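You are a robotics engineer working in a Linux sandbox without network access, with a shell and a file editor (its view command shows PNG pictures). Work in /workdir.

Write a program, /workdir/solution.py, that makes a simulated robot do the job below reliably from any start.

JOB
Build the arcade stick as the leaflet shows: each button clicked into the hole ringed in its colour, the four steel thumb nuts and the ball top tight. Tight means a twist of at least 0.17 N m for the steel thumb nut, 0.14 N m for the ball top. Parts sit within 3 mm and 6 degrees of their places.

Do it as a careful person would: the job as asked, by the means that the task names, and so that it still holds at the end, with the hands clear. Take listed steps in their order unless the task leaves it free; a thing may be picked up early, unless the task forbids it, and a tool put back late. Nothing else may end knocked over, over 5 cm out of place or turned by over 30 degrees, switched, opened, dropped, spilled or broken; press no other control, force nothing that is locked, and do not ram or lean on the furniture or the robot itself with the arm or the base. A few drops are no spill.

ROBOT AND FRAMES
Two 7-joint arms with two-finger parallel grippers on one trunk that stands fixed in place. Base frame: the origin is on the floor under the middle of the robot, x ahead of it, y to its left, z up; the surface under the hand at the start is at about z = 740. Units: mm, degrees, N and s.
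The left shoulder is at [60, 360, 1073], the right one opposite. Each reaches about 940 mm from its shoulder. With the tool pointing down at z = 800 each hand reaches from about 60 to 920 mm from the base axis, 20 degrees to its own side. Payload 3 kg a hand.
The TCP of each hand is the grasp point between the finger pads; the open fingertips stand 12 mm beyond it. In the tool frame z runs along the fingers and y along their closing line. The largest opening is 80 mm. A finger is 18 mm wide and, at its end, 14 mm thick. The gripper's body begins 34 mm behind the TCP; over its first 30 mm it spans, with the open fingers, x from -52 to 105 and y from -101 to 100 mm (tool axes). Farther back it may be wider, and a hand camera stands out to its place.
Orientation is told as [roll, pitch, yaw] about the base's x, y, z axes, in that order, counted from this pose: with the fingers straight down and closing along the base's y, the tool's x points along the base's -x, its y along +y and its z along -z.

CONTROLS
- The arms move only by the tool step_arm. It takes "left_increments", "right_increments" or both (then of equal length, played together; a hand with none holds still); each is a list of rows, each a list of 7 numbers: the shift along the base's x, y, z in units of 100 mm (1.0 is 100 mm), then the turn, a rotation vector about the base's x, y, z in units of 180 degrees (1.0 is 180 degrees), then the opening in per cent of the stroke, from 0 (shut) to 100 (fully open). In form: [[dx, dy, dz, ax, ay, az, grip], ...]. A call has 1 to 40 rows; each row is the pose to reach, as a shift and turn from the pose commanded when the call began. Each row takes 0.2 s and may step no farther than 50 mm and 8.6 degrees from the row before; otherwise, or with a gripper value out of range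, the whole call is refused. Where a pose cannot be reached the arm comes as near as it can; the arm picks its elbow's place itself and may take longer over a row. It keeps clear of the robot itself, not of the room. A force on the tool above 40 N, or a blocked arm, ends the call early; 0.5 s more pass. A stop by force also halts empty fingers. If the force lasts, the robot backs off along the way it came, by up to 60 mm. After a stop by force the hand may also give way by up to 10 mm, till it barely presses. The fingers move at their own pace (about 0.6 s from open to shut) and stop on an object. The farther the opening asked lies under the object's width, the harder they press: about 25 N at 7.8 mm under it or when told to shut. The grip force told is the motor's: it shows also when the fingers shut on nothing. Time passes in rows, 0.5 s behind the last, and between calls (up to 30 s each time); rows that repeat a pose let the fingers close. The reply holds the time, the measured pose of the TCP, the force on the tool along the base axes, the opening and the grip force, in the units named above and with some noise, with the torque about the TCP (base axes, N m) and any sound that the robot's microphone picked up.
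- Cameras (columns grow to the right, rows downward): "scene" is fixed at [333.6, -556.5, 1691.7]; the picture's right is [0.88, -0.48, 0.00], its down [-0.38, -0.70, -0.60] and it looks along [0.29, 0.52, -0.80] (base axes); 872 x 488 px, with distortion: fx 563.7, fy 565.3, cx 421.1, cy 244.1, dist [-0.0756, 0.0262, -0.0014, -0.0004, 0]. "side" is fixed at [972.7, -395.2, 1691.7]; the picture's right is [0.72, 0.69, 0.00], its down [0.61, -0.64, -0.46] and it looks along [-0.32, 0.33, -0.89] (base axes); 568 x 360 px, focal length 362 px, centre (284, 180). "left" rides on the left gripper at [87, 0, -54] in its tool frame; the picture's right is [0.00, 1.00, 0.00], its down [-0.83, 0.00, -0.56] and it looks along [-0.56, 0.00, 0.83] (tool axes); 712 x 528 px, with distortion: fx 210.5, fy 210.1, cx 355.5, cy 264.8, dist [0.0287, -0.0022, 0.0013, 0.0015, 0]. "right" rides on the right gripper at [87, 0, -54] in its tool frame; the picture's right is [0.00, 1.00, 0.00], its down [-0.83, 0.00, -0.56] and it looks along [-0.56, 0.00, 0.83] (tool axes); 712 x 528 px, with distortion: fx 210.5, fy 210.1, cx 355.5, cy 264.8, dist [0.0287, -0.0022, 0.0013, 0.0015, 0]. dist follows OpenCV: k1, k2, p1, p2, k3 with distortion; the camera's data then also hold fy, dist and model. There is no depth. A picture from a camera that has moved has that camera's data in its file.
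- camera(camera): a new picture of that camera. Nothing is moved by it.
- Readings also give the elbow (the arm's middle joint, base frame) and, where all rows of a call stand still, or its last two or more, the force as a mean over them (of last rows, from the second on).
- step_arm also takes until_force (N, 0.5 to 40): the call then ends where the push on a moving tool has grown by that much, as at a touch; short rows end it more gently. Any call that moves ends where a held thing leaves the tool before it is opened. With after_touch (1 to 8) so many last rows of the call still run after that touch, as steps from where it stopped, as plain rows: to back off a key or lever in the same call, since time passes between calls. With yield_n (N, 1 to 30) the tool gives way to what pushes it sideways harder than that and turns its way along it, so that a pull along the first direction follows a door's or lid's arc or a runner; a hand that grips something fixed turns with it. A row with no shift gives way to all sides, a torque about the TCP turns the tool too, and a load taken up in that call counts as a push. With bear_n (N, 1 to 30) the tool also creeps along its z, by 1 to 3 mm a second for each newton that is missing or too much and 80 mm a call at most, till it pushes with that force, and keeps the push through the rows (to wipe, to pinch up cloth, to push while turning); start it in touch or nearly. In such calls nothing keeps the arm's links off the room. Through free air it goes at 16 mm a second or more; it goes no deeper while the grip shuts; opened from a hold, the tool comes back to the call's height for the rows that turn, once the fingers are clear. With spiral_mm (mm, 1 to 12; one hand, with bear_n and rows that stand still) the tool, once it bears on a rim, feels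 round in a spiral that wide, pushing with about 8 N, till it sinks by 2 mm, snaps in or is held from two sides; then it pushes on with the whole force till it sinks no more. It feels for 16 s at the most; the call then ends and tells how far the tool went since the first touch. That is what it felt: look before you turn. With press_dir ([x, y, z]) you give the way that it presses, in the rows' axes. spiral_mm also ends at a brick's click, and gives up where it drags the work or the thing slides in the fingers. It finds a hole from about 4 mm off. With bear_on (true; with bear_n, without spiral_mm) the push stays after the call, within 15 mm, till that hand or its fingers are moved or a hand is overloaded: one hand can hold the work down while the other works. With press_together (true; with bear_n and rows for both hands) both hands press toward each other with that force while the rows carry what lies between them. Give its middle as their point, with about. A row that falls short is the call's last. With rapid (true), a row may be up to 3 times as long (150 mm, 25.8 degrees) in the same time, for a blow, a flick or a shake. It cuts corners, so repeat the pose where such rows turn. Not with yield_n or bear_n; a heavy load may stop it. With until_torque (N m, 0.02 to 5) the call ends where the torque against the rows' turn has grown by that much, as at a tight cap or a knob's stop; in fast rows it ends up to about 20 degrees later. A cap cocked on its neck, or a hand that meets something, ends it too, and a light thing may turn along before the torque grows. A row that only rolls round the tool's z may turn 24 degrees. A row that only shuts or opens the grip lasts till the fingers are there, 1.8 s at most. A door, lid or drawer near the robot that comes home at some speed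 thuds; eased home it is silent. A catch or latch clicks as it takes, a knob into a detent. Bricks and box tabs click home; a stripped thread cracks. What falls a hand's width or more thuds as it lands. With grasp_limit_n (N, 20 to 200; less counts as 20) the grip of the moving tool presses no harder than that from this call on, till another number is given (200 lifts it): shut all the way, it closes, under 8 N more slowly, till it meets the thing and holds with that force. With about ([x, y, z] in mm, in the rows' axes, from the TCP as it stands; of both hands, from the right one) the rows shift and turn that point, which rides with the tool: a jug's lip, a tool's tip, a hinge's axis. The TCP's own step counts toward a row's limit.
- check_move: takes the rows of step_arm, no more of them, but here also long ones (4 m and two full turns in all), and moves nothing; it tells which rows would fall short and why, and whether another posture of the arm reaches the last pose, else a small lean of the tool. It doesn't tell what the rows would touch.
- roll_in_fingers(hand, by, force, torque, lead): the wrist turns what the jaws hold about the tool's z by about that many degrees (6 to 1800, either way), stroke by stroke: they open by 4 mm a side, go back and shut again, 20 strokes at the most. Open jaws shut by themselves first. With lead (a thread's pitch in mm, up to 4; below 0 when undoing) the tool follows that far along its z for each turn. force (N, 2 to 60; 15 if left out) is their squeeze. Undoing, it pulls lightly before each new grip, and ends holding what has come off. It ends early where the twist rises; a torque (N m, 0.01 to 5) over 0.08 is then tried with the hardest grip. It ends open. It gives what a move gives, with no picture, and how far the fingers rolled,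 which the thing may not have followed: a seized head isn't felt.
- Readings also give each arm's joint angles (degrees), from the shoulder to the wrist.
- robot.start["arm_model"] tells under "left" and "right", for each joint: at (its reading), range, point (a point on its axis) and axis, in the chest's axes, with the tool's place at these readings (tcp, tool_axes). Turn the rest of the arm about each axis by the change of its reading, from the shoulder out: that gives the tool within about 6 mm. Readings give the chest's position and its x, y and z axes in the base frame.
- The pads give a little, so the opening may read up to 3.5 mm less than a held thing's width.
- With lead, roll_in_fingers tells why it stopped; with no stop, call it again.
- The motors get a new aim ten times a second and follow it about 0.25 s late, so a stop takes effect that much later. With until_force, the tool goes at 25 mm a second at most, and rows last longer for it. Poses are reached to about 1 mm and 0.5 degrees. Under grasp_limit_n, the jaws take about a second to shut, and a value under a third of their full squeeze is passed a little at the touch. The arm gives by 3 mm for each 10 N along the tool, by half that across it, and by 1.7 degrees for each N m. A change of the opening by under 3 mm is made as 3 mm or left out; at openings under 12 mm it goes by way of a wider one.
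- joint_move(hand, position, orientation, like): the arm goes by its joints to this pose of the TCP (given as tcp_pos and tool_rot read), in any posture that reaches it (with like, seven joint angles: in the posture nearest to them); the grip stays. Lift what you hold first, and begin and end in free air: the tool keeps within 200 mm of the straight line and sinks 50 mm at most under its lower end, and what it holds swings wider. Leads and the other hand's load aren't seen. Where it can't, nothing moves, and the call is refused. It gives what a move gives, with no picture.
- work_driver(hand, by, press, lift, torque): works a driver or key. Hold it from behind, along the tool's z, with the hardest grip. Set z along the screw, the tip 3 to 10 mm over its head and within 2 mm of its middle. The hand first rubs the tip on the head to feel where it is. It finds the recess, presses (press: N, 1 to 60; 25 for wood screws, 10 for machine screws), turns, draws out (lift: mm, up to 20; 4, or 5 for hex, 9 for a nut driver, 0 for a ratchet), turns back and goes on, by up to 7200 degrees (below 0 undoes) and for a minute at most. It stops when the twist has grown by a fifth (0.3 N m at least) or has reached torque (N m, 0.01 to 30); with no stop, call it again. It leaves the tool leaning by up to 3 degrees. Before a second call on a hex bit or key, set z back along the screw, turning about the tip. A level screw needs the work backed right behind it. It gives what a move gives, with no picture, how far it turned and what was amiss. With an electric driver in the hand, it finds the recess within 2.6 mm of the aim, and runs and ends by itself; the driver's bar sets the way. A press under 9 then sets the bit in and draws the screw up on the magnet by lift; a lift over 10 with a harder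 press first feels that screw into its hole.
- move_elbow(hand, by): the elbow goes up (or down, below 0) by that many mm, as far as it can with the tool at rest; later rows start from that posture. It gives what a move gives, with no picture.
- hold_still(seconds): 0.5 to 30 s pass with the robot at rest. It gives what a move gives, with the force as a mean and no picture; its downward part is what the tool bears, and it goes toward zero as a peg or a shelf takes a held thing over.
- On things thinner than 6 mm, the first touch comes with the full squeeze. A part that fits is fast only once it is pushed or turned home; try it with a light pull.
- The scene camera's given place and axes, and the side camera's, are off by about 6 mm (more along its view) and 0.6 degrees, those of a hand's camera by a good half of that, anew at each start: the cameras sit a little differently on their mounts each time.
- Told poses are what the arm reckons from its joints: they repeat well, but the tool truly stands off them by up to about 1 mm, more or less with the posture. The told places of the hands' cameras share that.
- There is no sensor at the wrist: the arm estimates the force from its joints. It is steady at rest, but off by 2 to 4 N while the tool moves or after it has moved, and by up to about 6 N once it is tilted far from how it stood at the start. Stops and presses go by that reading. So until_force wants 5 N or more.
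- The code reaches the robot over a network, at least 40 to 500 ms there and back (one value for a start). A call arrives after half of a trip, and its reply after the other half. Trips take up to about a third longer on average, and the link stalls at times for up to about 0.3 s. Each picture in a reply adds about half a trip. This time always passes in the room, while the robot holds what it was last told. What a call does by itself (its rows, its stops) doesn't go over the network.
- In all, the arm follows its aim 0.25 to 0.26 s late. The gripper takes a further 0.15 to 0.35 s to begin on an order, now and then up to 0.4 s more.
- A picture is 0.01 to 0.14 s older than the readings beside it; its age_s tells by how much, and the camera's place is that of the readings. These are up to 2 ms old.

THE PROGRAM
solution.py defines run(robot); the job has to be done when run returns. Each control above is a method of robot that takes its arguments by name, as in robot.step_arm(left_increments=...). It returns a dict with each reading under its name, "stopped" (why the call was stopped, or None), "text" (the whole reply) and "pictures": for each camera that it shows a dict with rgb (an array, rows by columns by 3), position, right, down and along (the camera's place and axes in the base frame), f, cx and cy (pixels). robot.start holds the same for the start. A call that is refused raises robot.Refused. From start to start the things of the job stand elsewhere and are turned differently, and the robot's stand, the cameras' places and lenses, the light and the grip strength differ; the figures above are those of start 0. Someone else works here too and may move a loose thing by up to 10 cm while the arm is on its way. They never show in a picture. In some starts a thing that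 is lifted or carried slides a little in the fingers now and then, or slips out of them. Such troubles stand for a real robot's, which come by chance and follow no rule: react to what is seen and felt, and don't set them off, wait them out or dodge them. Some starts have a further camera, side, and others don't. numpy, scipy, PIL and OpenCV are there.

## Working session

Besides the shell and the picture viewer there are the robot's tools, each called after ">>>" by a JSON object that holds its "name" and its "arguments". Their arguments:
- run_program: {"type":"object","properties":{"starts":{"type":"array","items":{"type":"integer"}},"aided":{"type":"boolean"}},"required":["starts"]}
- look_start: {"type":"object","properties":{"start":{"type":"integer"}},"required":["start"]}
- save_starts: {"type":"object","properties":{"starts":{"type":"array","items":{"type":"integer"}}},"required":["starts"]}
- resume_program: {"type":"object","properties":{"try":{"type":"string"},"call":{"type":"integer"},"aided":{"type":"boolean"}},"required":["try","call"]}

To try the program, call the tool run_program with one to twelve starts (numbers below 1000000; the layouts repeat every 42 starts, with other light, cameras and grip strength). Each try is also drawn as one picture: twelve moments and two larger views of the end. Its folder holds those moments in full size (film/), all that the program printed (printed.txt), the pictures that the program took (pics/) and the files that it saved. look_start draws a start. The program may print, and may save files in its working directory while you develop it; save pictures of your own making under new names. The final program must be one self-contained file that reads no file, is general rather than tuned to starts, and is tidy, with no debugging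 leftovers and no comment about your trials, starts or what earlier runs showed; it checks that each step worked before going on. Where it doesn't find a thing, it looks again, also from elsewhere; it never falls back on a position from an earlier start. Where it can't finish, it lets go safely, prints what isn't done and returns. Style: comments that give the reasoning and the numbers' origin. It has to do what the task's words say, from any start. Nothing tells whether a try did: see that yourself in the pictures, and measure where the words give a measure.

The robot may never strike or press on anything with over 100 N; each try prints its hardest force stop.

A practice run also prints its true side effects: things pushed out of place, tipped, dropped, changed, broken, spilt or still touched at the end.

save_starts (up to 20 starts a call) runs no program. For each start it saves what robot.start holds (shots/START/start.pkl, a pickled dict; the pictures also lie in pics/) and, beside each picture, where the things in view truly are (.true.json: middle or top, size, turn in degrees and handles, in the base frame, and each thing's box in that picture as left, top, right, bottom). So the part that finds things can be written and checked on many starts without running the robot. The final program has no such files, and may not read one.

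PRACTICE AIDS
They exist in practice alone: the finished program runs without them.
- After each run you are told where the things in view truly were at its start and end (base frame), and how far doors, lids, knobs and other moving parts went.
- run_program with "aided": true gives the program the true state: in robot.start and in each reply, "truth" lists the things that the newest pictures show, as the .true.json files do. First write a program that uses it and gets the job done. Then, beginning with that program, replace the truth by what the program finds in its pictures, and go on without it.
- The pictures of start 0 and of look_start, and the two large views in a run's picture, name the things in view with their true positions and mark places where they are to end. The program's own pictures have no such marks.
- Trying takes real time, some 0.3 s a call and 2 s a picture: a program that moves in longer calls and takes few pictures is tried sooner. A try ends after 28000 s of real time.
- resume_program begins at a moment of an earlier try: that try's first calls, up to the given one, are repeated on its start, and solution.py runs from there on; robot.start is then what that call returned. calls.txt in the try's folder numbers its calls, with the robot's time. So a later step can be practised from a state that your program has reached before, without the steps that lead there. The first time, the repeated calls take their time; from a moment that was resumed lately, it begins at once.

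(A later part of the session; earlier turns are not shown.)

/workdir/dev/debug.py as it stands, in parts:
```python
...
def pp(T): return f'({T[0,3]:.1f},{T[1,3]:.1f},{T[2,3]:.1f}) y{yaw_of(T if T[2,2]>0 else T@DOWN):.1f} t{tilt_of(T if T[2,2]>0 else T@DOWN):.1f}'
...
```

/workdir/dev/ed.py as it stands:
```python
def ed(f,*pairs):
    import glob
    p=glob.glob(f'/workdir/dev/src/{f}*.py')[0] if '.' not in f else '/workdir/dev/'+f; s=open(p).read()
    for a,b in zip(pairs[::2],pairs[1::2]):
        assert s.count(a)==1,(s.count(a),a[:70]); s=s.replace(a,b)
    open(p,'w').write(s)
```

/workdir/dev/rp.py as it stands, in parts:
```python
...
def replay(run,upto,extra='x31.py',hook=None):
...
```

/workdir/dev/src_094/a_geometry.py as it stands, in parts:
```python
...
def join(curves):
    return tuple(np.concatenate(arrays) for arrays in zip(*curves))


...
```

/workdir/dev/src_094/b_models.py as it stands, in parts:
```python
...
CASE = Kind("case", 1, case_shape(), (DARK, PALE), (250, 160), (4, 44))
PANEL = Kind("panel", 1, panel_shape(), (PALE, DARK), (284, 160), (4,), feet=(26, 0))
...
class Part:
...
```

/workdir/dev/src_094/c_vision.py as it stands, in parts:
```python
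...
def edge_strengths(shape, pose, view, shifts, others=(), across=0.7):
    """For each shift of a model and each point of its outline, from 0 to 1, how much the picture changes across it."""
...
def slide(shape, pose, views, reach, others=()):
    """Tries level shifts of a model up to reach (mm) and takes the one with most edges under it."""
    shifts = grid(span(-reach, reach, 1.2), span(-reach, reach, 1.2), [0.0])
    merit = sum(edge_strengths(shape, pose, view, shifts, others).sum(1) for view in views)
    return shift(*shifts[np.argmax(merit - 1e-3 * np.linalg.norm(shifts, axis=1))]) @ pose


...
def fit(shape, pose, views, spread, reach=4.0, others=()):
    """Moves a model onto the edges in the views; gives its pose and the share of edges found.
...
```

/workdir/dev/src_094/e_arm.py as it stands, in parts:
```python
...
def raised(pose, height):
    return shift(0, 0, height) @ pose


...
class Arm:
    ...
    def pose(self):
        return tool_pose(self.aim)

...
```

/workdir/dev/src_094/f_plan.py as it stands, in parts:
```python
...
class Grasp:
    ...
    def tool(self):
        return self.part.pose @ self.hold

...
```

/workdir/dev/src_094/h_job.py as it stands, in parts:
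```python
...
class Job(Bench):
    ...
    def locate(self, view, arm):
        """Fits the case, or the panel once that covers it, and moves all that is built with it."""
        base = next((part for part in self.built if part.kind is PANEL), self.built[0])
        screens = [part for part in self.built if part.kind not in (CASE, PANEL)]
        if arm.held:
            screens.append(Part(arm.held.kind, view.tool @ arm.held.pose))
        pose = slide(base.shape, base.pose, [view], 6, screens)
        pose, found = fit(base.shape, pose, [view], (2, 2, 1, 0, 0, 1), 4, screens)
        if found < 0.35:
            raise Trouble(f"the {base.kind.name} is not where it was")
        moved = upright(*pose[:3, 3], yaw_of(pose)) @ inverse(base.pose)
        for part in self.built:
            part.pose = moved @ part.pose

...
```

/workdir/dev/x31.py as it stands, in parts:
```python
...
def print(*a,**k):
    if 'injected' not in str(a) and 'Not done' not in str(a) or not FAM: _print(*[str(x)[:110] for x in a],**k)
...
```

View /workdir/pics/m.png

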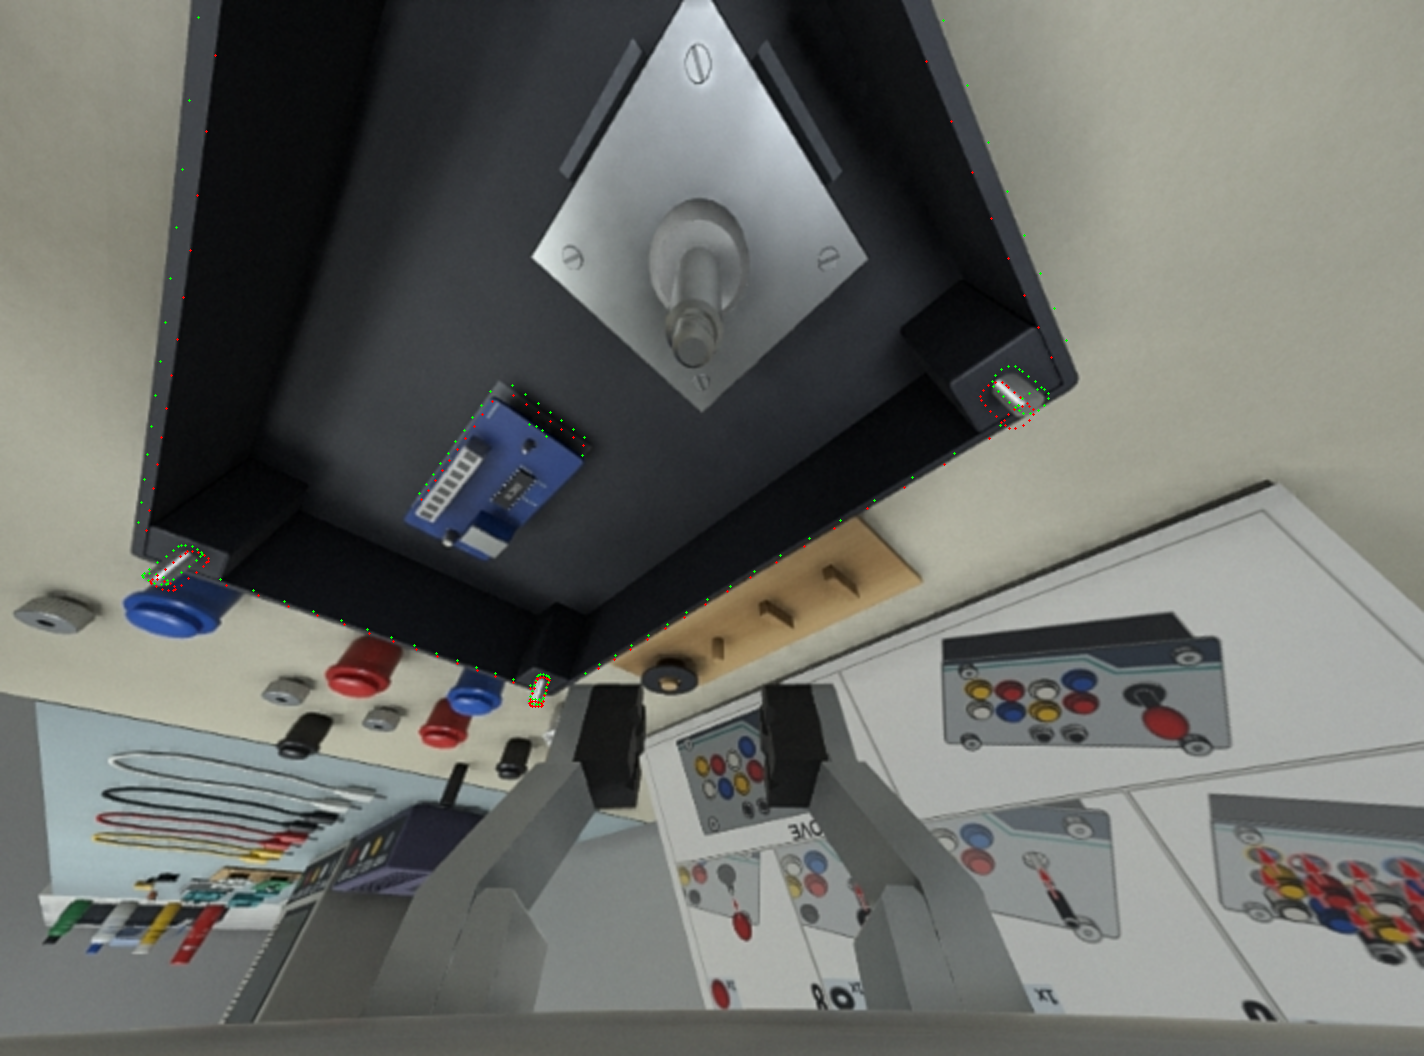

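```bash
cd /workdir/dev; nproc; cat > t93.py <<'E'
import sys,pickle,numpy as np
from rp import replay
cap=[]
def hook(G):
    f=G['Job'].locate
    def g(j,view,arm):
        import copy
        base=next((p for p in j.built if p.kind is G['PANEL']),j.built[0]); b=copy.copy(base); held=copy.copy(arm.held); built=[copy.copy(p) for p in j.built]
        f(j,view,arm); cap.append((view,b,base.pose.copy(),held,built,len(G['TAPE'].log)-1,arm.name))
    G['Job'].locate=g
G=replay(sys.argv[1],int(sys.argv[2]),None,hook)
globals().update({k:v for k,v in G.items() if not k.startswith('__')})
out=[]
for view,base,after,held,built,n,name in cap:
    screens=[p for p in built if p.kind not in (CASE,PANEL)]
    if held: screens.append(Part(held.kind,view.tool@held.pose))
    tries=[fit(base.shape,slide(base.shape,raised(base.pose,dz),[view],6,screens),[view],(2,2,1,0,0,1),4,screens) for dz in (0,-2,2)]
    st=[edge_strengths(base.shape,p,view,np.zeros((1,3)),screens).sum() for p,f in tries]
    b=int(np.argmax(st)); d=np.linalg.norm((tries[b][0]-tries[0][0])[:2,3])
    if d>0.4: out.append(f'  {n} {name} {base.kind.name} '+' | '.join(f'{pp(p)[:20]} f{f:.2f} s{s:.0f}' for (p,f),s in zip(tries,st)))
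print(sys.argv[1],len(cap),'locates'); print('\n'.join(out))
E
time (for s in 161 162 163 164 165 166 167 168 169 170 171 173; do echo 094_start$s; done | OMP_NUM_THREADS=1 xargs -P 4 -I{} python3 t93.py {} 2000 )
```

```text
2
The arcade stick is built.
094_start162 30 locates
  74 left case (644.6,0.2,740.2) y- f0.74 s55 | (641.7,-2.3,736.9) y f0.76 s63 | (646.5,1.7,742.2) y- f0.53 s52
  255 left panel (645.0,1.4,786.7) y- f0.95 s13 | (645.3,1.9,784.7) y- f0.85 s13 | (644.8,1.0,788.7) y- f0.95 s12
  675 right panel (644.5,-0.2,786.5) y f1.00 s19 | (643.2,1.1,784.3) y- f0.61 s15 | (650.9,-1.3,788.7) y f0.42 s20
sleeve: the sleeve has slipped out of the fingers
The arcade stick is built.
094_start161 30 locates

The arcade stick is built.
094_start164 30 locates

thumb nut: the thumb nut has slipped out of the fingers
white button: the white button has slipped out of the fingers
yellow button: the yellow button has slipped out of the fingers
The arcade stick is built.
094_start163 31 locates

The arcade stick is built.
094_start167 30 locates
  76 right case (594.7,0.3,740.2) y- f0.68 s57 | (596.3,-0.8,738.3) y f0.69 s64 | (593.5,1.2,741.7) y- f0.46 s57
The arcade stick is built.
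094_start168 30 locates
  88 left case (645.5,49.5,740.9) y f0.79 s64 | (647.0,48.5,739.2) y f0.78 s64 | (644.8,50.3,742.3) y f0.47 s67
panel: the panel does not go in
The arcade stick is built.
094_start165 30 locates
  107 left case (697.1,-53.5,739.4)  f0.55 s76 | (697.0,-53.5,739.3)  f0.56 s76 | (695.2,-51.0,741.2)  f0.59 s93
  180 left case (697.0,-53.4,739.6)  f0.53 s79 | (698.2,-49.8,738.1)  f0.51 s70 | (695.1,-51.0,741.6)  f0.65 s97
  557 left panel (695.6,-50.0,786.5)  f0.95 s13 | (695.7,-49.6,784.6)  f0.95 s13 | (695.3,-50.5,788.5)  f0.89 s12
  974 right panel (693.0,-50.1,785.9)  f1.00 s18 | (694.5,-48.9,783.8)  f0.88 s16 | (699.0,-51.3,787.7)  f0.41 s19
thumb nut: the fingers read 0.0 mm on the thumb nut
thumb nut: the thumb nut has slipped out of the fingers
The arcade stick is built.
094_start166 30 locates
  669 right panel (595.7,-50.1,786.4)  f1.00 s17 | (597.6,-48.7,784.1)  f0.71 s15 | (602.7,-50.9,788.0)  f0.41 s19
The arcade stick is built.
094_start169 30 locates
  91 left case (594.7,99.8,740.1) y f0.79 s60 | (594.6,99.0,738.9) y f0.70 s58 | (595.5,100.8,741.7)  f0.48 s66
  268 left panel (596.8,101.0,786.0)  f1.00 s10 | (596.9,101.5,784.0)  f1.00 s11 | (596.6,100.5,788.0)  f1.00 s10
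The arcade stick is built.
094_start173 30 locates
  654 right panel (643.0,-2.6,786.4) y f1.00 s15 | (644.3,-1.5,784.4) y f0.76 s13 | (644.3,-3.9,788.7) y f0.41 s16
thumb nut: the thumb nut has slipped out of the fingers
white button: the white button has slipped out of the fingers
The arcade stick is built.
094_start170 30 locates

thumb nut: the thumb nut has come off its thread
The arcade stick is built.
094_start171 31 locates
  77 right case (594.5,51.6,739.7) y f0.70 s55 | (594.5,52.1,739.5) y f0.76 s58 | (595.6,48.8,741.9) y f0.46 s53
  870 right panel (593.0,53.5,785.7) y f1.00 s15 | (591.8,54.5,783.9) y f0.80 s13 | (586.7,51.9,788.3) y f0.38 s18
real	9m27.490s
user	17m49.252s
sys	0m5.402s
```

```bash
cd /workdir/dev; sed -i 's/^    b=int(np.argmax(st));/    b=int(np.argmax([f-0.02*abs(p[2,3]-base.pose[2,3]) for p,f in tries]));/; s/if d>0.4/if d>0.3 or tries[0][1]<0.55/' t93.py; diff -rq src_091 src_094; time (for s in 094_start16{1,2,3,4,5,6,7,8,9} 094_start17{0,1,3}; do n=$(grep -n "read_rings" /workdir/runs/$s/trace.txt | head -1 | cut -d: -f2 | cut -d' ' -f1); echo $s $n; done | OMP_NUM_THREADS=1 timeout 400 xargs -P 2 -L1 python3 t93.py | grep -v "^Stopped\|^Not done\|^$" )
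```

```text
Files src_091/g_bench.py and src_094/g_bench.py differ
094_start162 6 locates
094_start161 6 locates
094_start164 6 locates
094_start163 6 locates
094_start166 6 locates
panel: the panel does not go in
094_start165 6 locates
  180 left case (697.0,-53.4,739.6)  f0.53 s79 | (698.2,-49.8,738.1)  f0.51 s70 | (695.1,-51.0,741.6)  f0.65 s97
094_start167 6 locates
094_start168 6 locates
094_start169 6 locates
094_start170 6 locates
094_start171 6 locates
  77 right case (594.5,51.6,739.7) y f0.70 s55 | (594.5,52.1,739.5) y f0.76 s58 | (595.6,48.8,741.9) y f0.46 s53
094_start173 6 locates
real	3m8.544s
user	6m1.679s
sys	0m3.612s
```

```bash
cd /workdir/dev; PYTHONPATH=. python3 - <<'E'
from ed import ed
ed('h','''        pose = slide(base.shape, base.pose, [view], 6, screens)
        pose, found = fit(base.shape, pose, [view], (2, 2, 1, 0, 0, 1), 4, screens)
''','''        # The two cameras may differ by 2 mm in height, and at a wrong height the rim's inner edge fits too.
        tries = [fit(base.shape, slide(base.shape, raised(base.pose, height), [view], 6, screens), [view],
                     (2, 2, 1, 0, 0, 1), 4, screens) for height in (0, -2, 2)]
        pose, found = max(tries, key=lambda pair: pair[1] - 0.015 * abs((pair[0] - base.pose)[2, 3]))
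''')
E
python3 build.py final; cp -r src src_095; diff src_094/h_job.py src/h_job.py; cat src/a_geometry.py | head -50; python3 -m pyflakes /workdir/solution.py 2>&1 | head
```

```text
2264 lines
43,44c43,46
<         pose = slide(base.shape, base.pose, [view], 6, screens)
<         pose, found = fit(base.shape, pose, [view], (2, 2, 1, 0, 0, 1), 4, screens)
---
>         # The two cameras may differ by 2 mm in height, and at a wrong height the rim's inner edge fits too.
>         tries = [fit(base.shape, slide(base.shape, raised(base.pose, height), [view], 6, screens), [view],
>                      (2, 2, 1, 0, 0, 1), 4, screens) for height in (0, -2, 2)]
>         pose, found = max(tries, key=lambda pair: pair[1] - 0.015 * abs((pair[0] - base.pose)[2, 3]))
"""Builds the arcade stick in the leaflet's order, with the two hand cameras as its eyes.

Every part is a small solid model that is fitted to the edges in the pictures. A grasp is
chosen by reach and by clearance from all known things; the held part and its place are then
measured in one picture, and the part is set in by touch. Units: mm, degrees, N, N m.
"""
import collections
import copy
import dataclasses
import functools
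import itertools
import math

import cv2
import numpy as np
from scipy.ndimage import maximum_filter1d
from scipy.optimize import linear_sum_assignment
from scipy.spatial import KDTree
from scipy.spatial.transform import Rotation

TABLE_Z = 740.0
UP = np.array([0.0, 0.0, 1.0])


# ---------------------------------------------------------------- poses (4 x 4 matrices)

def shift(x, y, z):
    pose = np.eye(4)
    pose[:3, 3] = x, y, z
    return pose


def turn(x, y, z):
    """The pose that turns by this rotation vector."""
    pose = np.eye(4)
    pose[:3, :3] = cv2.Rodrigues(np.radians([float(x), float(y), float(z)]))[0]
    return pose


def upright(x, y, z, yaw=0.0):
    return shift(x, y, z) @ turn(0, 0, yaw)


def inverse(pose):
    return np.linalg.inv(pose)


def carry(pose, points):
    return np.asarray(points, float) @ pose[:3, :3].T + pose[:3, 3]

python3.13: No module named pyflakes
```

>>> {"name": "run_program", "arguments": {"starts": [176,177,178,179,180,181,182,183,184,185,186,187]}}

```text
start 176: the program ran to its end; ended at 1634 s after 835 calls; force stops 0; side effects: none; picture: runs/095_start176/film.png
truly, at the start (base frame, mm): lever unit middle [758.0, 139.0, 780.0], turned -8.0 degrees; encoder board middle [733.0, 18.0, 761.0], turned -88.0 degrees; shaft sleeve middle [764.0, 83.0, 757.0], turned 86.0 degrees; dust washer middle [737.0, -93.0, 757.0], turned -88.0 degrees; control panel middle [705.0, 283.0, 768.0], turned 2.0 degrees; steel thumb nut middle [376.0, -361.0, 746.0], turned 95.0 degrees; steel thumb nut middle [464.0, -248.0, 746.0], turned 151.0 degrees; steel thumb nut middle [580.0, -167.0, 746.0], turned 109.0 degrees; steel thumb nut middle [634.0, -250.0, 746.0], turned 4.0 degrees; red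 arcade button middle [619.0, -439.0, 755.0], turned -21.0 degrees; yellow arcade button middle [702.0, -179.0, 755.0], turned -137.0 degrees; blue arcade button middle [783.0, -370.0, 755.0], turned -42.0 degrees; white arcade button middle [485.0, -330.0, 755.0], turned -93.0 degrees; blue arcade button middle [466.0, -194.0, 755.0], turned 14.0 degrees; white arcade button middle [567.0, -227.0, 755.0], turned 40.0 degrees; red arcade button middle [663.0, -378.0, 755.0], turned 172.0 degrees
truly, at the end (base frame, mm): lever unit middle [590.0, 77.0, 786.0], turned -88.0 degrees; encoder board middle [592.0, -44.0, 760.0], turned -88.0 degrees; shaft sleeve middle [590.0, 78.0, 801.0], turned -3.0 degrees; dust washer middle [590.0, 78.0, 791.0], turned -146.0 degrees; control panel middle [596.0, 2.0, 788.0], turned -88.0 degrees; steel thumb nut middle [532.0, -112.0, 796.0], turned -124.0 degrees; steel thumb nut middle [526.0, 112.0, 796.0], turned -64.0 degrees; steel thumb nut middle [666.0, -109.0, 796.0], turned -166.0 degrees; steel thumb nut middle [660.0, 115.0, 796.0], turned -25.0 degrees; red arcade button middle [580.0, -57.0, 784.0], turned -4.0 degrees; yellow arcade button middle [575.0, -95.0, 784.0], turned -60.0 degrees; blue arcade button middle [565.0, 19.0, 784.0], turned -70.0 degrees; white arcade button middle [613.0, -94.0, 784.0], turned -32.0 degrees; blue arcade button middle [618.0, -56.0, 784.0], turned 42.0 degrees; white arcade button middle [579.0, -19.0, 784.0], turned 132.0 degrees; red arcade button middle [603.0, 20.0, 784.0], turned -173.0 degrees
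board: the board does not go in
red button: the red button has slipped out of the fingers
The arcade stick is built.

start 177: the program ran to its end; ended at 1567 s after 755 calls; force stops 0; side effects: none; picture: runs/095_start177/film.png
truly, at the start (base frame, mm): lever unit middle [737.0, 208.0, 780.0], turned 86.0 degrees; encoder board middle [755.0, 96.0, 759.0], turned 52.0 degrees; shaft sleeve middle [641.0, 268.0, 757.0], turned 178.0 degrees; dust washer middle [737.0, -28.0, 757.0], turned -90.0 degrees; control panel middle [639.0, 389.0, 768.0], turned -6.0 degrees; steel thumb nut middle [412.0, -242.0, 746.0], turned -142.0 degrees; steel thumb nut middle [584.0, -328.0, 746.0], turned 172.0 degrees; steel thumb nut middle [712.0, -89.0, 746.0], turned -103.0 degrees; steel thumb nut middle [753.0, -168.0, 746.0], turned 3.0 degrees; red arcade button middle [650.0, -66.0, 755.0], turned 99.0 degrees; yellow arcade button middle [436.0, -72.0, 755.0], turned -89.0 degrees; blue arcade button middle [522.0, -264.0, 755.0], turned 101.0 degrees; white arcade button middle [702.0, -204.0, 755.0], turned -49.0 degrees; blue arcade button middle [611.0, -150.0, 755.0], turned -124.0 degrees; white arcade button middle [693.0, -274.0, 755.0], turned -94.0 degrees; red arcade button middle [791.0, -317.0, 755.0], turned -143.0 degrees
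truly, at the end (base frame, mm): lever unit middle [591.0, 178.0, 786.0], turned 91.0 degrees; encoder board middle [592.0, 58.0, 760.0], turned -89.0 degrees; shaft sleeve middle [592.0, 178.0, 801.0], turned -155.0 degrees; dust washer middle [592.0, 179.0, 791.0], turned 45.0 degrees; control panel middle [597.0, 104.0, 788.0], turned -89.0 degrees; steel thumb nut middle [528.0, 214.0, 796.0], turned 33.0 degrees; steel thumb nut middle [665.0, -8.0, 796.0], turned 80.0 degrees; steel thumb nut middle [662.0, 216.0, 796.0], turned 47.0 degrees; steel thumb nut middle [531.0, -10.0, 796.0], turned -20.0 degrees; red arcade button middle [579.0, 45.0, 784.0], turned 55.0 degrees; yellow arcade button middle [617.0, 84.0, 784.0], turned -56.0 degrees; blue arcade button middle [567.0, 121.0, 784.0], turned 57.0 degrees; white arcade button middle [579.0, 83.0, 784.0], turned 43.0 degrees; blue arcade button middle [617.0, 46.0, 784.0], turned -94.0 degrees; white arcade button middle [612.0, 8.0, 784.0], turned -48.0 degrees; red arcade button middle [605.0, 122.0, 784.0], turned -128.0 degrees
yellow button: the yellow button has slipped out of the fingers
The arcade stick is built.

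start 178: the program ran to its end; ended at 1581 s after 793 calls; force stops 0; side effects: none; picture: runs/095_start178/film.png
truly, at the start (base frame, mm): lever unit middle [735.0, 130.0, 780.0], turned 61.0 degrees; encoder board middle [711.0, 23.0, 757.0], turned 93.0 degrees; shaft sleeve middle [758.0, 46.0, 763.0], turned -17.0 degrees; dust washer middle [734.0, -109.0, 757.0], turned -90.0 degrees; control panel middle [649.0, 286.0, 768.0], turned 2.0 degrees; steel thumb nut middle [776.0, -395.0, 746.0], turned 173.0 degrees; steel thumb nut middle [541.0, -327.0, 746.0], turned 15.0 degrees; steel thumb nut middle [612.0, -323.0, 746.0], turned -113.0 degrees; steel thumb nut middle [659.0, -189.0, 746.0], turned 5.0 degrees; red arcade button middle [528.0, -218.0, 755.0], turned 87.0 degrees; yellow arcade button middle [347.0, -157.0, 755.0], turned -89.0 degrees; blue arcade button middle [430.0, -9.0, 755.0], turned 16.0 degrees; white arcade button middle [603.0, -191.0, 755.0], turned -75.0 degrees; blue arcade button middle [713.0, -175.0, 755.0], turned 161.0 degrees; white arcade button middle [720.0, -406.0, 755.0], turned 44.0 degrees; red arcade button middle [474.0, -399.0, 755.0], turned -45.0 degrees
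truly, at the end (base frame, mm): lever unit middle [590.0, 76.0, 786.0], turned 89.0 degrees; encoder board middle [588.0, -45.0, 760.0], turned -90.0 degrees; shaft sleeve middle [591.0, 75.0, 801.0], turned -64.0 degrees; dust washer middle [591.0, 76.0, 791.0], turned -155.0 degrees; control panel middle [593.0, -1.0, 788.0], turned -91.0 degrees; steel thumb nut middle [662.0, 111.0, 796.0], turned -26.0 degrees; steel thumb nut middle [659.0, -113.0, 796.0], turned -158.0 degrees; steel thumb nut middle [528.0, 113.0, 796.0], turned 41.0 degrees; steel thumb nut middle [525.0, -111.0, 796.0], turned 55.0 degrees; red arcade button middle [574.0, -59.0, 784.0], turned 57.0 degrees; yellow arcade button middle [568.0, -97.0, 784.0], turned -120.0 degrees; blue arcade button middle [563.0, 17.0, 784.0], turned 1.0 degrees; white arcade button middle [606.0, -97.0, 784.0], turned -64.0 degrees; blue arcade button middle [612.0, -59.0, 784.0], turned -110.0 degrees; white arcade button middle [575.0, -21.0, 784.0], turned 147.0 degrees; red arcade button middle [601.0, 17.0, 784.0], turned -30.0 degrees
thumb nut: the thumb nut has slipped out of the fingers
thumb nut: the thumb nut has slipped out of the fingers
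The arcade stick is built.

start 179: the program ran to its end; ended at 1980 s after 928 calls; force stops 0; side effects: none; picture: runs/095_start179/film.png
truly, at the start (base frame, mm): lever unit middle [763.0, 154.0, 780.0], turned -83.0 degrees; encoder board middle [745.0, 0.0, 761.0], turned -90.0 degrees; shaft sleeve middle [701.0, 4.0, 757.0], turned 135.0 degrees; dust washer middle [745.0, -111.0, 757.0], turned -90.0 degrees; control panel middle [689.0, 301.0, 768.0], turned -8.0 degrees; steel thumb nut middle [447.0, -221.0, 746.0], turned -69.0 degrees; steel thumb nut middle [723.0, -178.0, 746.0], turned 56.0 degrees; steel thumb nut middle [409.0, -355.0, 746.0], turned 27.0 degrees; steel thumb nut middle [668.0, -271.0, 746.0], turned -8.0 degrees; red arcade button middle [864.0, -309.0, 755.0], turned -110.0 degrees; yellow arcade button middle [648.0, -179.0, 755.0], turned 27.0 degrees; blue arcade button middle [658.0, -378.0, 755.0], turned 33.0 degrees; white arcade button middle [802.0, -281.0, 755.0], turned 81.0 degrees; blue arcade button middle [738.0, -356.0, 755.0], turned 133.0 degrees; white arcade button middle [571.0, -172.0, 755.0], turned -60.0 degrees; red arcade button middle [490.0, -394.0, 755.0], turned -72.0 degrees
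truly, at the end (base frame, mm): lever unit middle [592.0, 75.0, 786.0], turned -90.0 degrees; encoder board middle [591.0, -45.0, 760.0], turned -89.0 degrees; shaft sleeve middle [592.0, 76.0, 801.0], turned -145.0 degrees; dust washer middle [593.0, 76.0, 791.0], turned -133.0 degrees; control panel middle [596.0, 0.0, 788.0], turned -90.0 degrees; steel thumb nut middle [529.0, 111.0, 796.0], turned 88.0 degrees; steel thumb nut middle [664.0, -112.0, 796.0], turned 132.0 degrees; steel thumb nut middle [663.0, 112.0, 796.0], turned -165.0 degrees; steel thumb nut middle [530.0, -113.0, 796.0], turned -34.0 degrees; red arcade button middle [579.0, -58.0, 784.0], turned -34.0 degrees; yellow arcade button middle [573.0, -97.0, 784.0], turned -2.0 degrees; blue arcade button middle [617.0, -58.0, 784.0], turned 78.0 degrees; white arcade button middle [611.0, -96.0, 784.0], turned 160.0 degrees; blue arcade button middle [566.0, 17.0, 784.0], turned 92.0 degrees; white arcade button middle [578.0, -20.0, 784.0], turned 0.0 degrees; red arcade button middle [604.0, 18.0, 784.0], turned -57.0 degrees
thumb nut: the thumb nut has slipped out of the fingers
thumb nut: the thumb nut has slipped out of the fingers
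thumb nut: the thumb nut has slipped out of the fingers
thumb nut: the thumb nut has slipped out of the fingers
thumb nut: the thumb nut has slipped out of the fingers
The arcade stick is built.

start 180: the program ran to its end; ended at 1679 s after 754 calls; force stops 0; side effects: none; picture: runs/095_start180/film.png
truly, at the start (base frame, mm): lever unit middle [751.0, 247.0, 780.0], turned -63.0 degrees; encoder board middle [724.0, -104.0, 746.0], turned -97.0 degrees; shaft sleeve middle [897.0, -195.0, 757.0], turned -34.0 degrees; dust washer middle [734.0, 6.0, 757.0], turned -93.0 degrees; control panel middle [567.0, 403.0, 768.0], turned -4.0 degrees; steel thumb nut middle [676.0, -90.0, 746.0], turned 77.0 degrees; steel thumb nut middle [609.0, -61.0, 746.0], turned -3.0 degrees; steel thumb nut middle [690.0, -246.0, 746.0], turned 60.0 degrees; steel thumb nut middle [600.0, -272.0, 746.0], turned 159.0 degrees; red arcade button middle [511.0, -272.0, 755.0], turned 168.0 degrees; yellow arcade button middle [447.0, 140.0, 755.0], turned 168.0 degrees; blue arcade button middle [441.0, -15.0, 755.0], turned -149.0 degrees; white arcade button middle [500.0, -85.0, 755.0], turned 118.0 degrees; blue arcade button middle [540.0, -218.0, 755.0], turned -98.0 degrees; white arcade button middle [851.0, -285.0, 755.0], turned -10.0 degrees; red arcade button middle [746.0, -243.0, 755.0], turned -109.0 degrees
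truly, at the end (base frame, mm): lever unit middle [589.0, 176.0, 786.0], turned -88.0 degrees; encoder board middle [588.0, 55.0, 760.0], turned -91.0 degrees; shaft sleeve middle [589.0, 176.0, 801.0], turned 48.0 degrees; dust washer middle [589.0, 176.0, 791.0], turned -120.0 degrees; control panel middle [593.0, 100.0, 788.0], turned -90.0 degrees; steel thumb nut middle [660.0, 211.0, 796.0], turned -175.0 degrees; steel thumb nut middle [659.0, -13.0, 796.0], turned -166.0 degrees; steel thumb nut middle [525.0, -12.0, 796.0], turned 132.0 degrees; steel thumb nut middle [526.0, 212.0, 796.0], turned -3.0 degrees; red arcade button middle [601.0, 118.0, 784.0], turned 167.0 degrees; yellow arcade button middle [612.0, 80.0, 784.0], turned 107.0 degrees; blue arcade button middle [612.0, 42.0, 784.0], turned -104.0 degrees; white arcade button middle [574.0, 80.0, 784.0], turned -123.0 degrees; blue arcade button middle [563.0, 118.0, 784.0], turned -144.0 degrees; white arcade button middle [606.0, 4.0, 784.0], turned 49.0 degrees; red arcade button middle [574.0, 42.0, 784.0], turned -34.0 degrees
The arcade stick is built.

start 181: the program ran to its end; ended at 1841 s after 936 calls; force stops 3, the hardest at 40 N; side effects: none; picture: runs/095_start181/film.png
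truly, at the start (base frame, mm): lever unit middle [762.0, 237.0, 780.0], turned -71.0 degrees; encoder board middle [739.0, -128.0, 764.0], turned -70.0 degrees; shaft sleeve middle [706.0, 104.0, 757.0], turned -16.0 degrees; dust washer middle [741.0, -87.0, 758.0], turned -88.0 degrees; control panel middle [541.0, 315.0, 768.0], turned -9.0 degrees; steel thumb nut middle [754.0, -264.0, 746.0], turned -120.0 degrees; steel thumb nut middle [551.0, -256.0, 746.0], turned -104.0 degrees; steel thumb nut middle [552.0, -204.0, 746.0], turned 139.0 degrees; steel thumb nut middle [610.0, -200.0, 746.0], turned -90.0 degrees; red arcade button middle [467.0, 119.0, 755.0], turned -37.0 degrees; yellow arcade button middle [579.0, -150.0, 755.0], turned -32.0 degrees; blue arcade button middle [439.0, -16.0, 755.0], turned 47.0 degrees; white arcade button middle [699.0, -205.0, 755.0], turned 87.0 degrees; blue arcade button middle [368.0, -237.0, 755.0], turned -124.0 degrees; white arcade button middle [461.0, -242.0, 755.0], turned -66.0 degrees; red arcade button middle [451.0, -94.0, 755.0], turned -43.0 degrees
truly, at the end (base frame, mm): lever unit middle [589.0, 125.0, 786.0], turned -89.0 degrees; encoder board middle [588.0, 5.0, 760.0], turned -90.0 degrees; shaft sleeve middle [589.0, 125.0, 801.0], turned 64.0 degrees; dust washer middle [589.0, 126.0, 791.0], turned 18.0 degrees; control panel middle [592.0, 49.0, 788.0], turned -90.0 degrees; steel thumb nut middle [659.0, -63.0, 796.0], turned -6.0 degrees; steel thumb nut middle [526.0, 162.0, 796.0], turned -16.0 degrees; steel thumb nut middle [660.0, 161.0, 796.0], turned -80.0 degrees; steel thumb nut middle [525.0, -62.0, 796.0], turned -15.0 degrees; red arcade button middle [574.0, -9.0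, 784.0], turned 8.0 degrees; yellow arcade button middle [568.0, -47.0, 784.0], turned -62.0 degrees; blue arcade button middle [612.0, -9.0, 784.0], turned 122.0 degrees; white arcade button middle [606.0, -47.0, 784.0], turned 132.0 degrees; blue arcade button middle [563.0, 67.0, 784.0], turned -169.0 degrees; white arcade button middle [574.0, 29.0, 784.0], turned 24.0 degrees; red arcade button middle [601.0, 67.0, 784.0], turned -43.0 degrees
board: the right arm was stopped on its way: stopped in row 3 (right hand): the force on the tool passed its limit at 40 N (the readings are from after the stop); the commanded pose is now the measured one
washer: the washer does not go in
The arcade stick is built.

start 182: the program ran to its end; ended at 1368 s after 672 calls; force stops 0; side effects: none; picture: runs/095_start182/film.png
truly, at the start (base frame, mm): lever unit middle [745.0, 135.0, 780.0], turned -93.0 degrees; encoder board middle [740.0, 4.0, 761.0], turned -85.0 degrees; shaft sleeve middle [685.0, -246.0, 757.0], turned 49.0 degrees; dust washer middle [751.0, -106.0, 757.0], turned -85.0 degrees; control panel middle [531.0, 271.0, 768.0], turned 14.0 degrees; steel thumb nut middle [766.0, -224.0, 746.0], turned -104.0 degrees; steel thumb nut middle [573.0, -406.0, 746.0], turned 32.0 degrees; steel thumb nut middle [548.0, -245.0, 746.0], turned -37.0 degrees; steel thumb nut middle [725.0, -214.0, 746.0], turned -84.0 degrees; red arcade button middle [390.0, -357.0, 755.0], turned -21.0 degrees; yellow arcade button middle [504.0, -192.0, 755.0], turned -83.0 degrees; blue arcade button middle [374.0, -143.0, 755.0], turned 116.0 degrees; white arcade button middle [449.0, -11.0, 755.0], turned 142.0 degrees; blue arcade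 button middle [302.0, -193.0, 755.0], turned 112.0 degrees; white arcade button middle [585.0, -175.0, 755.0], turned 110.0 degrees; red arcade button middle [661.0, -354.0, 755.0], turned 1.0 degrees
truly, at the end (base frame, mm): lever unit middle [591.0, 76.0, 786.0], turned -88.0 degrees; encoder board middle [591.0, -46.0, 760.0], turned -90.0 degrees; shaft sleeve middle [592.0, 75.0, 801.0], turned 71.0 degrees; dust washer middle [591.0, 75.0, 791.0], turned -135.0 degrees; control panel middle [596.0, -1.0, 788.0], turned -90.0 degrees; steel thumb nut middle [662.0, 112.0, 796.0], turned 97.0 degrees; steel thumb nut middle [663.0, -112.0, 796.0], turned -178.0 degrees; steel thumb nut middle [528.0, 111.0, 796.0], turned 76.0 degrees; steel thumb nut middle [529.0, -113.0, 796.0], turned 111.0 degrees; red arcade button middle [604.0, 17.0, 784.0], turned -6.0 degrees; yellow arcade button middle [616.0, -21.0, 784.0], turned -8.0 degrees; blue arcade button middle [616.0, -59.0, 784.0], turned 131.0 degrees; white arcade button middle [578.0, -21.0, 784.0], turned -83.0 degrees; blue arcade button middle [566.0, 17.0, 784.0], turned 52.0 degrees; white arcade button middle [610.0, -97.0, 784.0], turned 126.0 degrees; red arcade button middle [578.0, -59.0, 784.0], turned 93.0 degrees
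The arcade stick is built.

start 183: the program ran to its end; ended at 1775 s after 711 calls; force stops 0; side effects: none; picture: runs/095_start183/film.png
truly, at the start (base frame, mm): lever unit middle [748.0, 117.0, 780.0], turned -78.0 degrees; encoder board middle [723.0, -12.0, 757.0], turned -85.0 degrees; shaft sleeve middle [697.0, -89.0, 757.0], turned 173.0 degrees; dust washer middle [757.0, -135.0, 757.0], turned -86.0 degrees; control panel middle [614.0, 308.0, 768.0], turned -18.0 degrees; steel thumb nut middle [437.0, -75.0, 746.0], turned 142.0 degrees; steel thumb nut middle [678.0, -275.0, 746.0], turned 104.0 degrees; steel thumb nut middle [619.0, -287.0, 746.0], turned -107.0 degrees; steel thumb nut middle [660.0, -413.0, 746.0], turned -135.0 degrees; red arcade button middle [565.0, -195.0, 755.0], turned 80.0 degrees; yellow arcade button middle [654.0, -355.0, 755.0], turned 95.0 degrees; blue arcade button middle [730.0, -419.0, 755.0], turned -118.0 degrees; white arcade button middle [738.0, -242.0, 755.0], turned 56.0 degrees; blue arcade button middle [653.0, -207.0, 755.0], turned 51.0 degrees; white arcade button middle [416.0, 5.0, 755.0], turned 147.0 degrees; red arcade button middle [546.0, -258.0, 755.0], turned -31.0 degrees
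truly, at the end (base frame, mm): lever unit middle [591.0, 77.0, 786.0], turned -90.0 degrees; encoder board middle [585.0, -44.0, 760.0], turned -92.0 degrees; shaft sleeve middle [591.0, 77.0, 801.0], turned -104.0 degrees; dust washer middle [590.0, 77.0, 791.0], turned -33.0 degrees; control panel middle [592.0, 0.0, 788.0], turned -92.0 degrees; steel thumb nut middle [529.0, 115.0, 796.0], turned -155.0 degrees; steel thumb nut middle [655.0, -114.0, 796.0], turned -58.0 degrees; steel thumb nut middle [521.0, -109.0, 796.0], turned 86.0 degrees; steel thumb nut middle [663.0, 110.0, 796.0], turned -54.0 degrees; red arcade button middle [572.0, -57.0, 784.0], turned 138.0 degrees; yellow arcade button middle [564.0, -95.0, 784.0], turned 93.0 degrees; blue arcade button middle [563.0, 19.0, 784.0], turned -154.0 degrees; white arcade button middle [573.0, -19.0, 784.0], turned 142.0 degrees; blue arcade button middle [609.0, -59.0, 784.0], turned 63.0 degrees; white arcade button middle [602.0, -96.0, 784.0], turned 91.0 degrees; red arcade button middle [601.0, 18.0, 784.0], turned -41.0 degrees
The arcade stick is built.

start 184: the program ran to its end; ended at 2327 s after 1030 calls; force stops 0; side effects: none; picture: runs/095_start184/film.png
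truly, at the start (base frame, mm): lever unit middle [749.0, 87.0, 780.0], turned 92.0 degrees; encoder board middle [745.0, -32.0, 757.0], turned -167.0 degrees; shaft sleeve middle [491.0, -272.0, 757.0], turned 50.0 degrees; dust washer middle [760.0, -180.0, 757.0], turned -88.0 degrees; control panel middle [600.0, 257.0, 768.0], turned 18.0 degrees; steel thumb nut middle [748.0, -351.0, 746.0], turned 129.0 degrees; steel thumb nut middle [572.0, -468.0, 746.0], turned -40.0 degrees; steel thumb nut middle [625.0, -448.0, 746.0], turned -7.0 degrees; steel thumb nut middle [907.0, -353.0, 746.0], turned 138.0 degrees; red arcade button middle [812.0, -430.0, 755.0], turned -45.0 degrees; yellow arcade button middle [671.0, -359.0, 755.0], turned 106.0 degrees; blue arcade button middle [654.0, -295.0, 755.0], turned -11.0 degrees; white arcade button middle [372.0, -111.0, 755.0], turned 51.0 degrees; blue arcade button middle [341.0, -237.0, 755.0], turned -170.0 degrees; white arcade button middle [429.0, -211.0, 755.0], turned -119.0 degrees; red arcade button middle [438.0, -56.0, 755.0], turned 23.0 degrees
truly, at the end (base frame, mm): lever unit middle [593.0, 24.0, 786.0], turned 89.0 degrees; encoder board middle [591.0, -96.0, 760.0], turned -91.0 degrees; shaft sleeve middle [594.0, 24.0, 801.0], turned 19.0 degrees; dust washer middle [594.0, 24.0, 791.0], turned -46.0 degrees; control panel middle [597.0, -51.0, 788.0], turned -91.0 degrees; steel thumb nut middle [528.0, -162.0, 796.0], turned -127.0 degrees; steel thumb nut middle [665.0, 60.0, 796.0], turned -59.0 degrees; steel thumb nut middle [531.0, 62.0, 796.0], turned -32.0 degrees; steel thumb nut middle [662.0, -164.0, 796.0], turned -34.0 degrees; red arcade button middle [578.0,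 -108.0, 784.0], turned -46.0 degrees; yellow arcade button middle [617.0, -71.0, 784.0], turned 164.0 degrees; blue arcade button middle [616.0, -109.0, 784.0], turned 31.0 degrees; white arcade button middle [579.0, -70.0, 784.0], turned 110.0 degrees; blue arcade button middle [567.0, -32.0, 784.0], turned 129.0 degrees; white arcade button middle [609.0, -147.0, 784.0], turned -75.0 degrees; red arcade button middle [605.0, -33.0, 784.0], turned 68.0 degrees
lever: the lever has slipped out of the fingers
lever: the lever can't be got into a good grip
thumb nut: the thumb nut has slipped out of the fingers
thumb nut: the thumb nut has slipped out of the fingers
The arcade stick is built.

start 185: the program ran to its end; ended at 1696 s after 742 calls; force stops 0; side effects: none; picture: runs/095_start185/film.png
truly, at the start (base frame, mm): lever unit middle [757.0, 228.0, 780.0], turned 107.0 degrees; encoder board middle [740.0, 58.0, 761.0], turned -89.0 degrees; shaft sleeve middle [521.0, -165.0, 757.0], turned -45.0 degrees; dust washer middle [741.0, -53.0, 757.0], turned -89.0 degrees; control panel middle [633.0, 413.0, 768.0], turned 2.0 degrees; steel thumb nut middle [688.0, -195.0, 746.0], turned 96.0 degrees; steel thumb nut middle [673.0, -55.0, 746.0], turned 86.0 degrees; steel thumb nut middle [531.0, -120.0, 746.0], turned 126.0 degrees; steel thumb nut middle [677.0, -244.0, 746.0], turned 172.0 degrees; red arcade button middle [606.0, -196.0, 755.0], turned 173.0 degrees; yellow arcade button middle [467.0, -183.0, 755.0], turned 125.0 degrees; blue arcade button middle [607.0, -101.0, 755.0], turned -95.0 degrees; white arcade button middle [371.0, -197.0, 755.0], turned -132.0 degrees; blue arcade button middle [440.0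, 135.0, 755.0], turned 86.0 degrees; white arcade button middle [555.0, -275.0, 755.0], turned 67.0 degrees; red arcade button middle [450.0, -54.0, 755.0], turned 27.0 degrees
truly, at the end (base frame, mm): lever unit middle [590.0, 174.0, 786.0], turned 91.0 degrees; encoder board middle [589.0, 54.0, 760.0], turned -90.0 degrees; shaft sleeve middle [590.0, 174.0, 801.0], turned -25.0 degrees; dust washer middle [590.0, 174.0, 791.0], turned -135.0 degrees; control panel middle [594.0, 98.0, 788.0], turned -90.0 degrees; steel thumb nut middle [527.0, -14.0, 796.0], turned -82.0 degrees; steel thumb nut middle [661.0, -14.0, 796.0], turned -25.0 degrees; steel thumb nut middle [527.0, 210.0, 796.0], turned -103.0 degrees; steel thumb nut middle [661.0, 210.0, 796.0], turned -16.0 degrees; red arcade button middle [602.0, 116.0, 784.0], turned 173.0 degrees; yellow arcade button middle [615.0, 78.0, 784.0], turned 130.0 degrees; blue arcade button middle [564.0, 116.0, 784.0], turned -171.0 degrees; white arcade button middle [577.0, 78.0, 784.0], turned -58.0 degrees; blue arcade button middle [615.0, 40.0, 784.0], turned 11.0 degrees; white arcade button middle [609.0, 2.0, 784.0], turned 113.0 degrees; red arcade button middle [577.0, 40.0, 784.0], turned 12.0 degrees
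yellow button: the fingers read 0.0 mm on the yellow button
The arcade stick is built.

start 186: the program ran to its end; ended at 1740 s after 787 calls; force stops 2, the hardest at 40 N; side effects: none; picture: runs/095_start186/film.png
truly, at the start (base frame, mm): lever unit middle [794.0, 237.0, 780.0], turned -92.0 degrees; encoder board middle [801.0, -44.0, 750.0], turned 145.0 degrees; shaft sleeve middle [707.0, 269.0, 757.0], turned -84.0 degrees; dust washer middle [811.0, -1.0, 760.0], turned -84.0 degrees; control panel middle [673.0, 383.0, 768.0], turned 3.0 degrees; steel thumb nut middle [661.0, -101.0, 746.0], turned 178.0 degrees; steel thumb nut middle [700.0, -82.0, 746.0], turned -85.0 degrees; steel thumb nut middle [474.0, -178.0, 746.0], turned 73.0 degrees; steel thumb nut middle [822.0, -282.0, 746.0], turned 49.0 degrees; red arcade button middle [822.0, -148.0, 755.0], turned 23.0 degrees; yellow arcade button middle [578.0, -100.0, 755.0], turned -177.0 degrees; blue arcade button middle [593.0, -227.0, 755.0], turned 166.0 degrees; white arcade button middle [473.0, 60.0, 755.0], turned -10.0 degrees; blue arcade button middle [439.0, -59.0, 755.0], turned -40.0 degrees; white arcade button middle [884.0, -205.0, 755.0], turned 38.0 degrees; red arcade button middle [649.0, -295.0, 755.0], turned -45.0 degrees
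truly, at the end (base frame, mm): lever unit middle [640.0, 174.0, 786.0], turned -88.0 degrees; shaft sleeve middle [641.0, 174.0, 801.0], turned 131.0 degrees; dust washer middle [641.0, 174.0, 791.0], turned -145.0 degrees; control panel middle [645.0, 98.0, 788.0], turned -90.0 degrees; steel thumb nut middle [711.0, 211.0, 796.0], turned -17.0 degrees; steel thumb nut middle [712.0, -13.0, 796.0], turned 5.0 degrees; steel thumb nut middle [577.0, 210.0, 796.0], turned -128.0 degrees; steel thumb nut middle [578.0, -14.0, 796.0], turned -136.0 degrees; red arcade button middle [628.0, 40.0, 784.0], turned 54.0 degrees; yellow arcade button middle [622.0, 2.0, 784.0], turned 139.0 degrees; blue arcade button middle [615.0, 116.0, 784.0], turned 121.0 degrees; white arcade button middle [627.0, 78.0, 784.0], turned -10.0 degrees; blue arcade button middle [666.0, 40.0, 784.0], turned -40.0 degrees; white arcade button middle [660.0, 2.0, 784.0], turned 143.0 degrees; red arcade button middle [653.0, 116.0, 784.0], turned -30.0 degrees; yellow arcade button middle [665.0, 78.0, 784.0], turned -87.0 degrees
black button: the fingers read 21.6 mm on the black button
The arcade stick is built.

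start 187: the program ran to its end; ended at 1845 s after 858 calls; force stops 0; side effects: none; picture: runs/095_start187/film.png
truly, at the start (base frame, mm): lever unit middle [809.0, 152.0, 780.0], turned -91.0 degrees; encoder board middle [689.0, -194.0, 746.0], turned -130.0 degrees; shaft sleeve middle [696.0, -109.0, 757.0], turned -111.0 degrees; dust washer middle [795.0, -61.0, 757.0], turned -90.0 degrees; control panel middle [637.0, 286.0, 768.0], turned -1.0 degrees; steel thumb nut middle [882.0, -380.0, 746.0], turned 15.0 degrees; steel thumb nut middle [738.0, -374.0, 746.0], turned 21.0 degrees; steel thumb nut middle [922.0, -239.0, 746.0], turned 110.0 degrees; steel thumb nut middle [731.0, -210.0, 746.0], turned -160.0 degrees; red arcade button middle [464.0, -193.0, 755.0], turned 6.0 degrees; yellow arcade button middle [770.0, -122.0, 755.0], turned -79.0 degrees; blue arcade button middle [711.0, -296.0, 755.0], turned -159.0 degrees; white arcade button middle [552.0, -196.0, 755.0], turned -85.0 degrees; blue arcade button middle [487.0, -65.0, 755.0], turned -3.0 degrees; white arcade button middle [536.0, -136.0, 755.0], turned -97.0 degrees; red arcade button middle [588.0, -281.0, 755.0], turned 94.0 degrees
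truly, at the end (base frame, mm): lever unit middle [639.0, 123.0, 786.0], turned -91.0 degrees; shaft sleeve middle [638.0, 123.0, 801.0], turned -122.0 degrees; dust washer middle [639.0, 123.0, 791.0], turned -136.0 degrees; control panel middle [641.0, 46.0, 788.0], turned -91.0 degrees; steel thumb nut middle [706.0, -66.0, 796.0], turned -126.0 degrees; steel thumb nut middle [577.0, 160.0, 796.0], turned 163.0 degrees; steel thumb nut middle [572.0, -63.0, 796.0], turned -36.0 degrees; steel thumb nut middle [711.0, 158.0, 796.0], turned -76.0 degrees; red arcade button middle [622.0, -11.0, 784.0], turned -25.0 degrees; yellow arcade button middle [615.0, -49.0, 784.0], turned -141.0 degrees; blue arcade button middle [611.0, 65.0, 784.0], turned 170.0 degrees; white arcade button middle [622.0, 27.0, 784.0], turned 3.0 degrees; blue arcade button middle [660.0, -12.0, 784.0], turned 86.0 degrees; white arcade button middle [653.0, -50.0, 784.0], turned -7.0 degrees; red arcade button middle [649.0, 64.0, 784.0], turned 93.0 degrees; yellow arcade button middle [660.0, 26.0, 784.0], turned -71.0 degrees
board: the fingers read 0.0 mm on the board
thumb nut: the thumb nut has slipped out of the fingers
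The arcade stick is built.
```

```bash
cd /workdir; ls runs/095_start176/film | tr '\n' ' '; python3 -c "
import cv2
print(cv2.imread('runs/095_start176/film.png').shape)"; ls runs/095_start176/pics | tail -3; cat dev/fl.py
```

```text
00_0s.png 01_51s.png 02_102s.png 03_163s.png 04_251s.png 05_394s.png 06_555s.png 07_773s.png 08_967s.png 09_1196s.png 10_1397s.png 11_1634s.png (1000, 1280, 3)
859_right.png
895_right.json
895_right.png
import pickle,sys
L=pickle.load(open(f'../runs/{sys.argv[1]}/log.pkl','rb'))
for i in range(int(sys.argv[2]),int(sys.argv[3])):
    n,k,r=L[i]; h=next((x for x in ('left','right') if x+'_increments' in k or k.get('hand')==x),None)
    if h and r.get(h+'_tcp_pos'): print(i,n[:4],len(k.get(h+'_increments',[])),r[h+'_tcp_pos'],r[h+'_tool_rot'],'F',r[h+'_contact_force'],'w',r[h+'_grip_width'],r.get('heard') or '',(r.get('stopped') or '')[:90])
```

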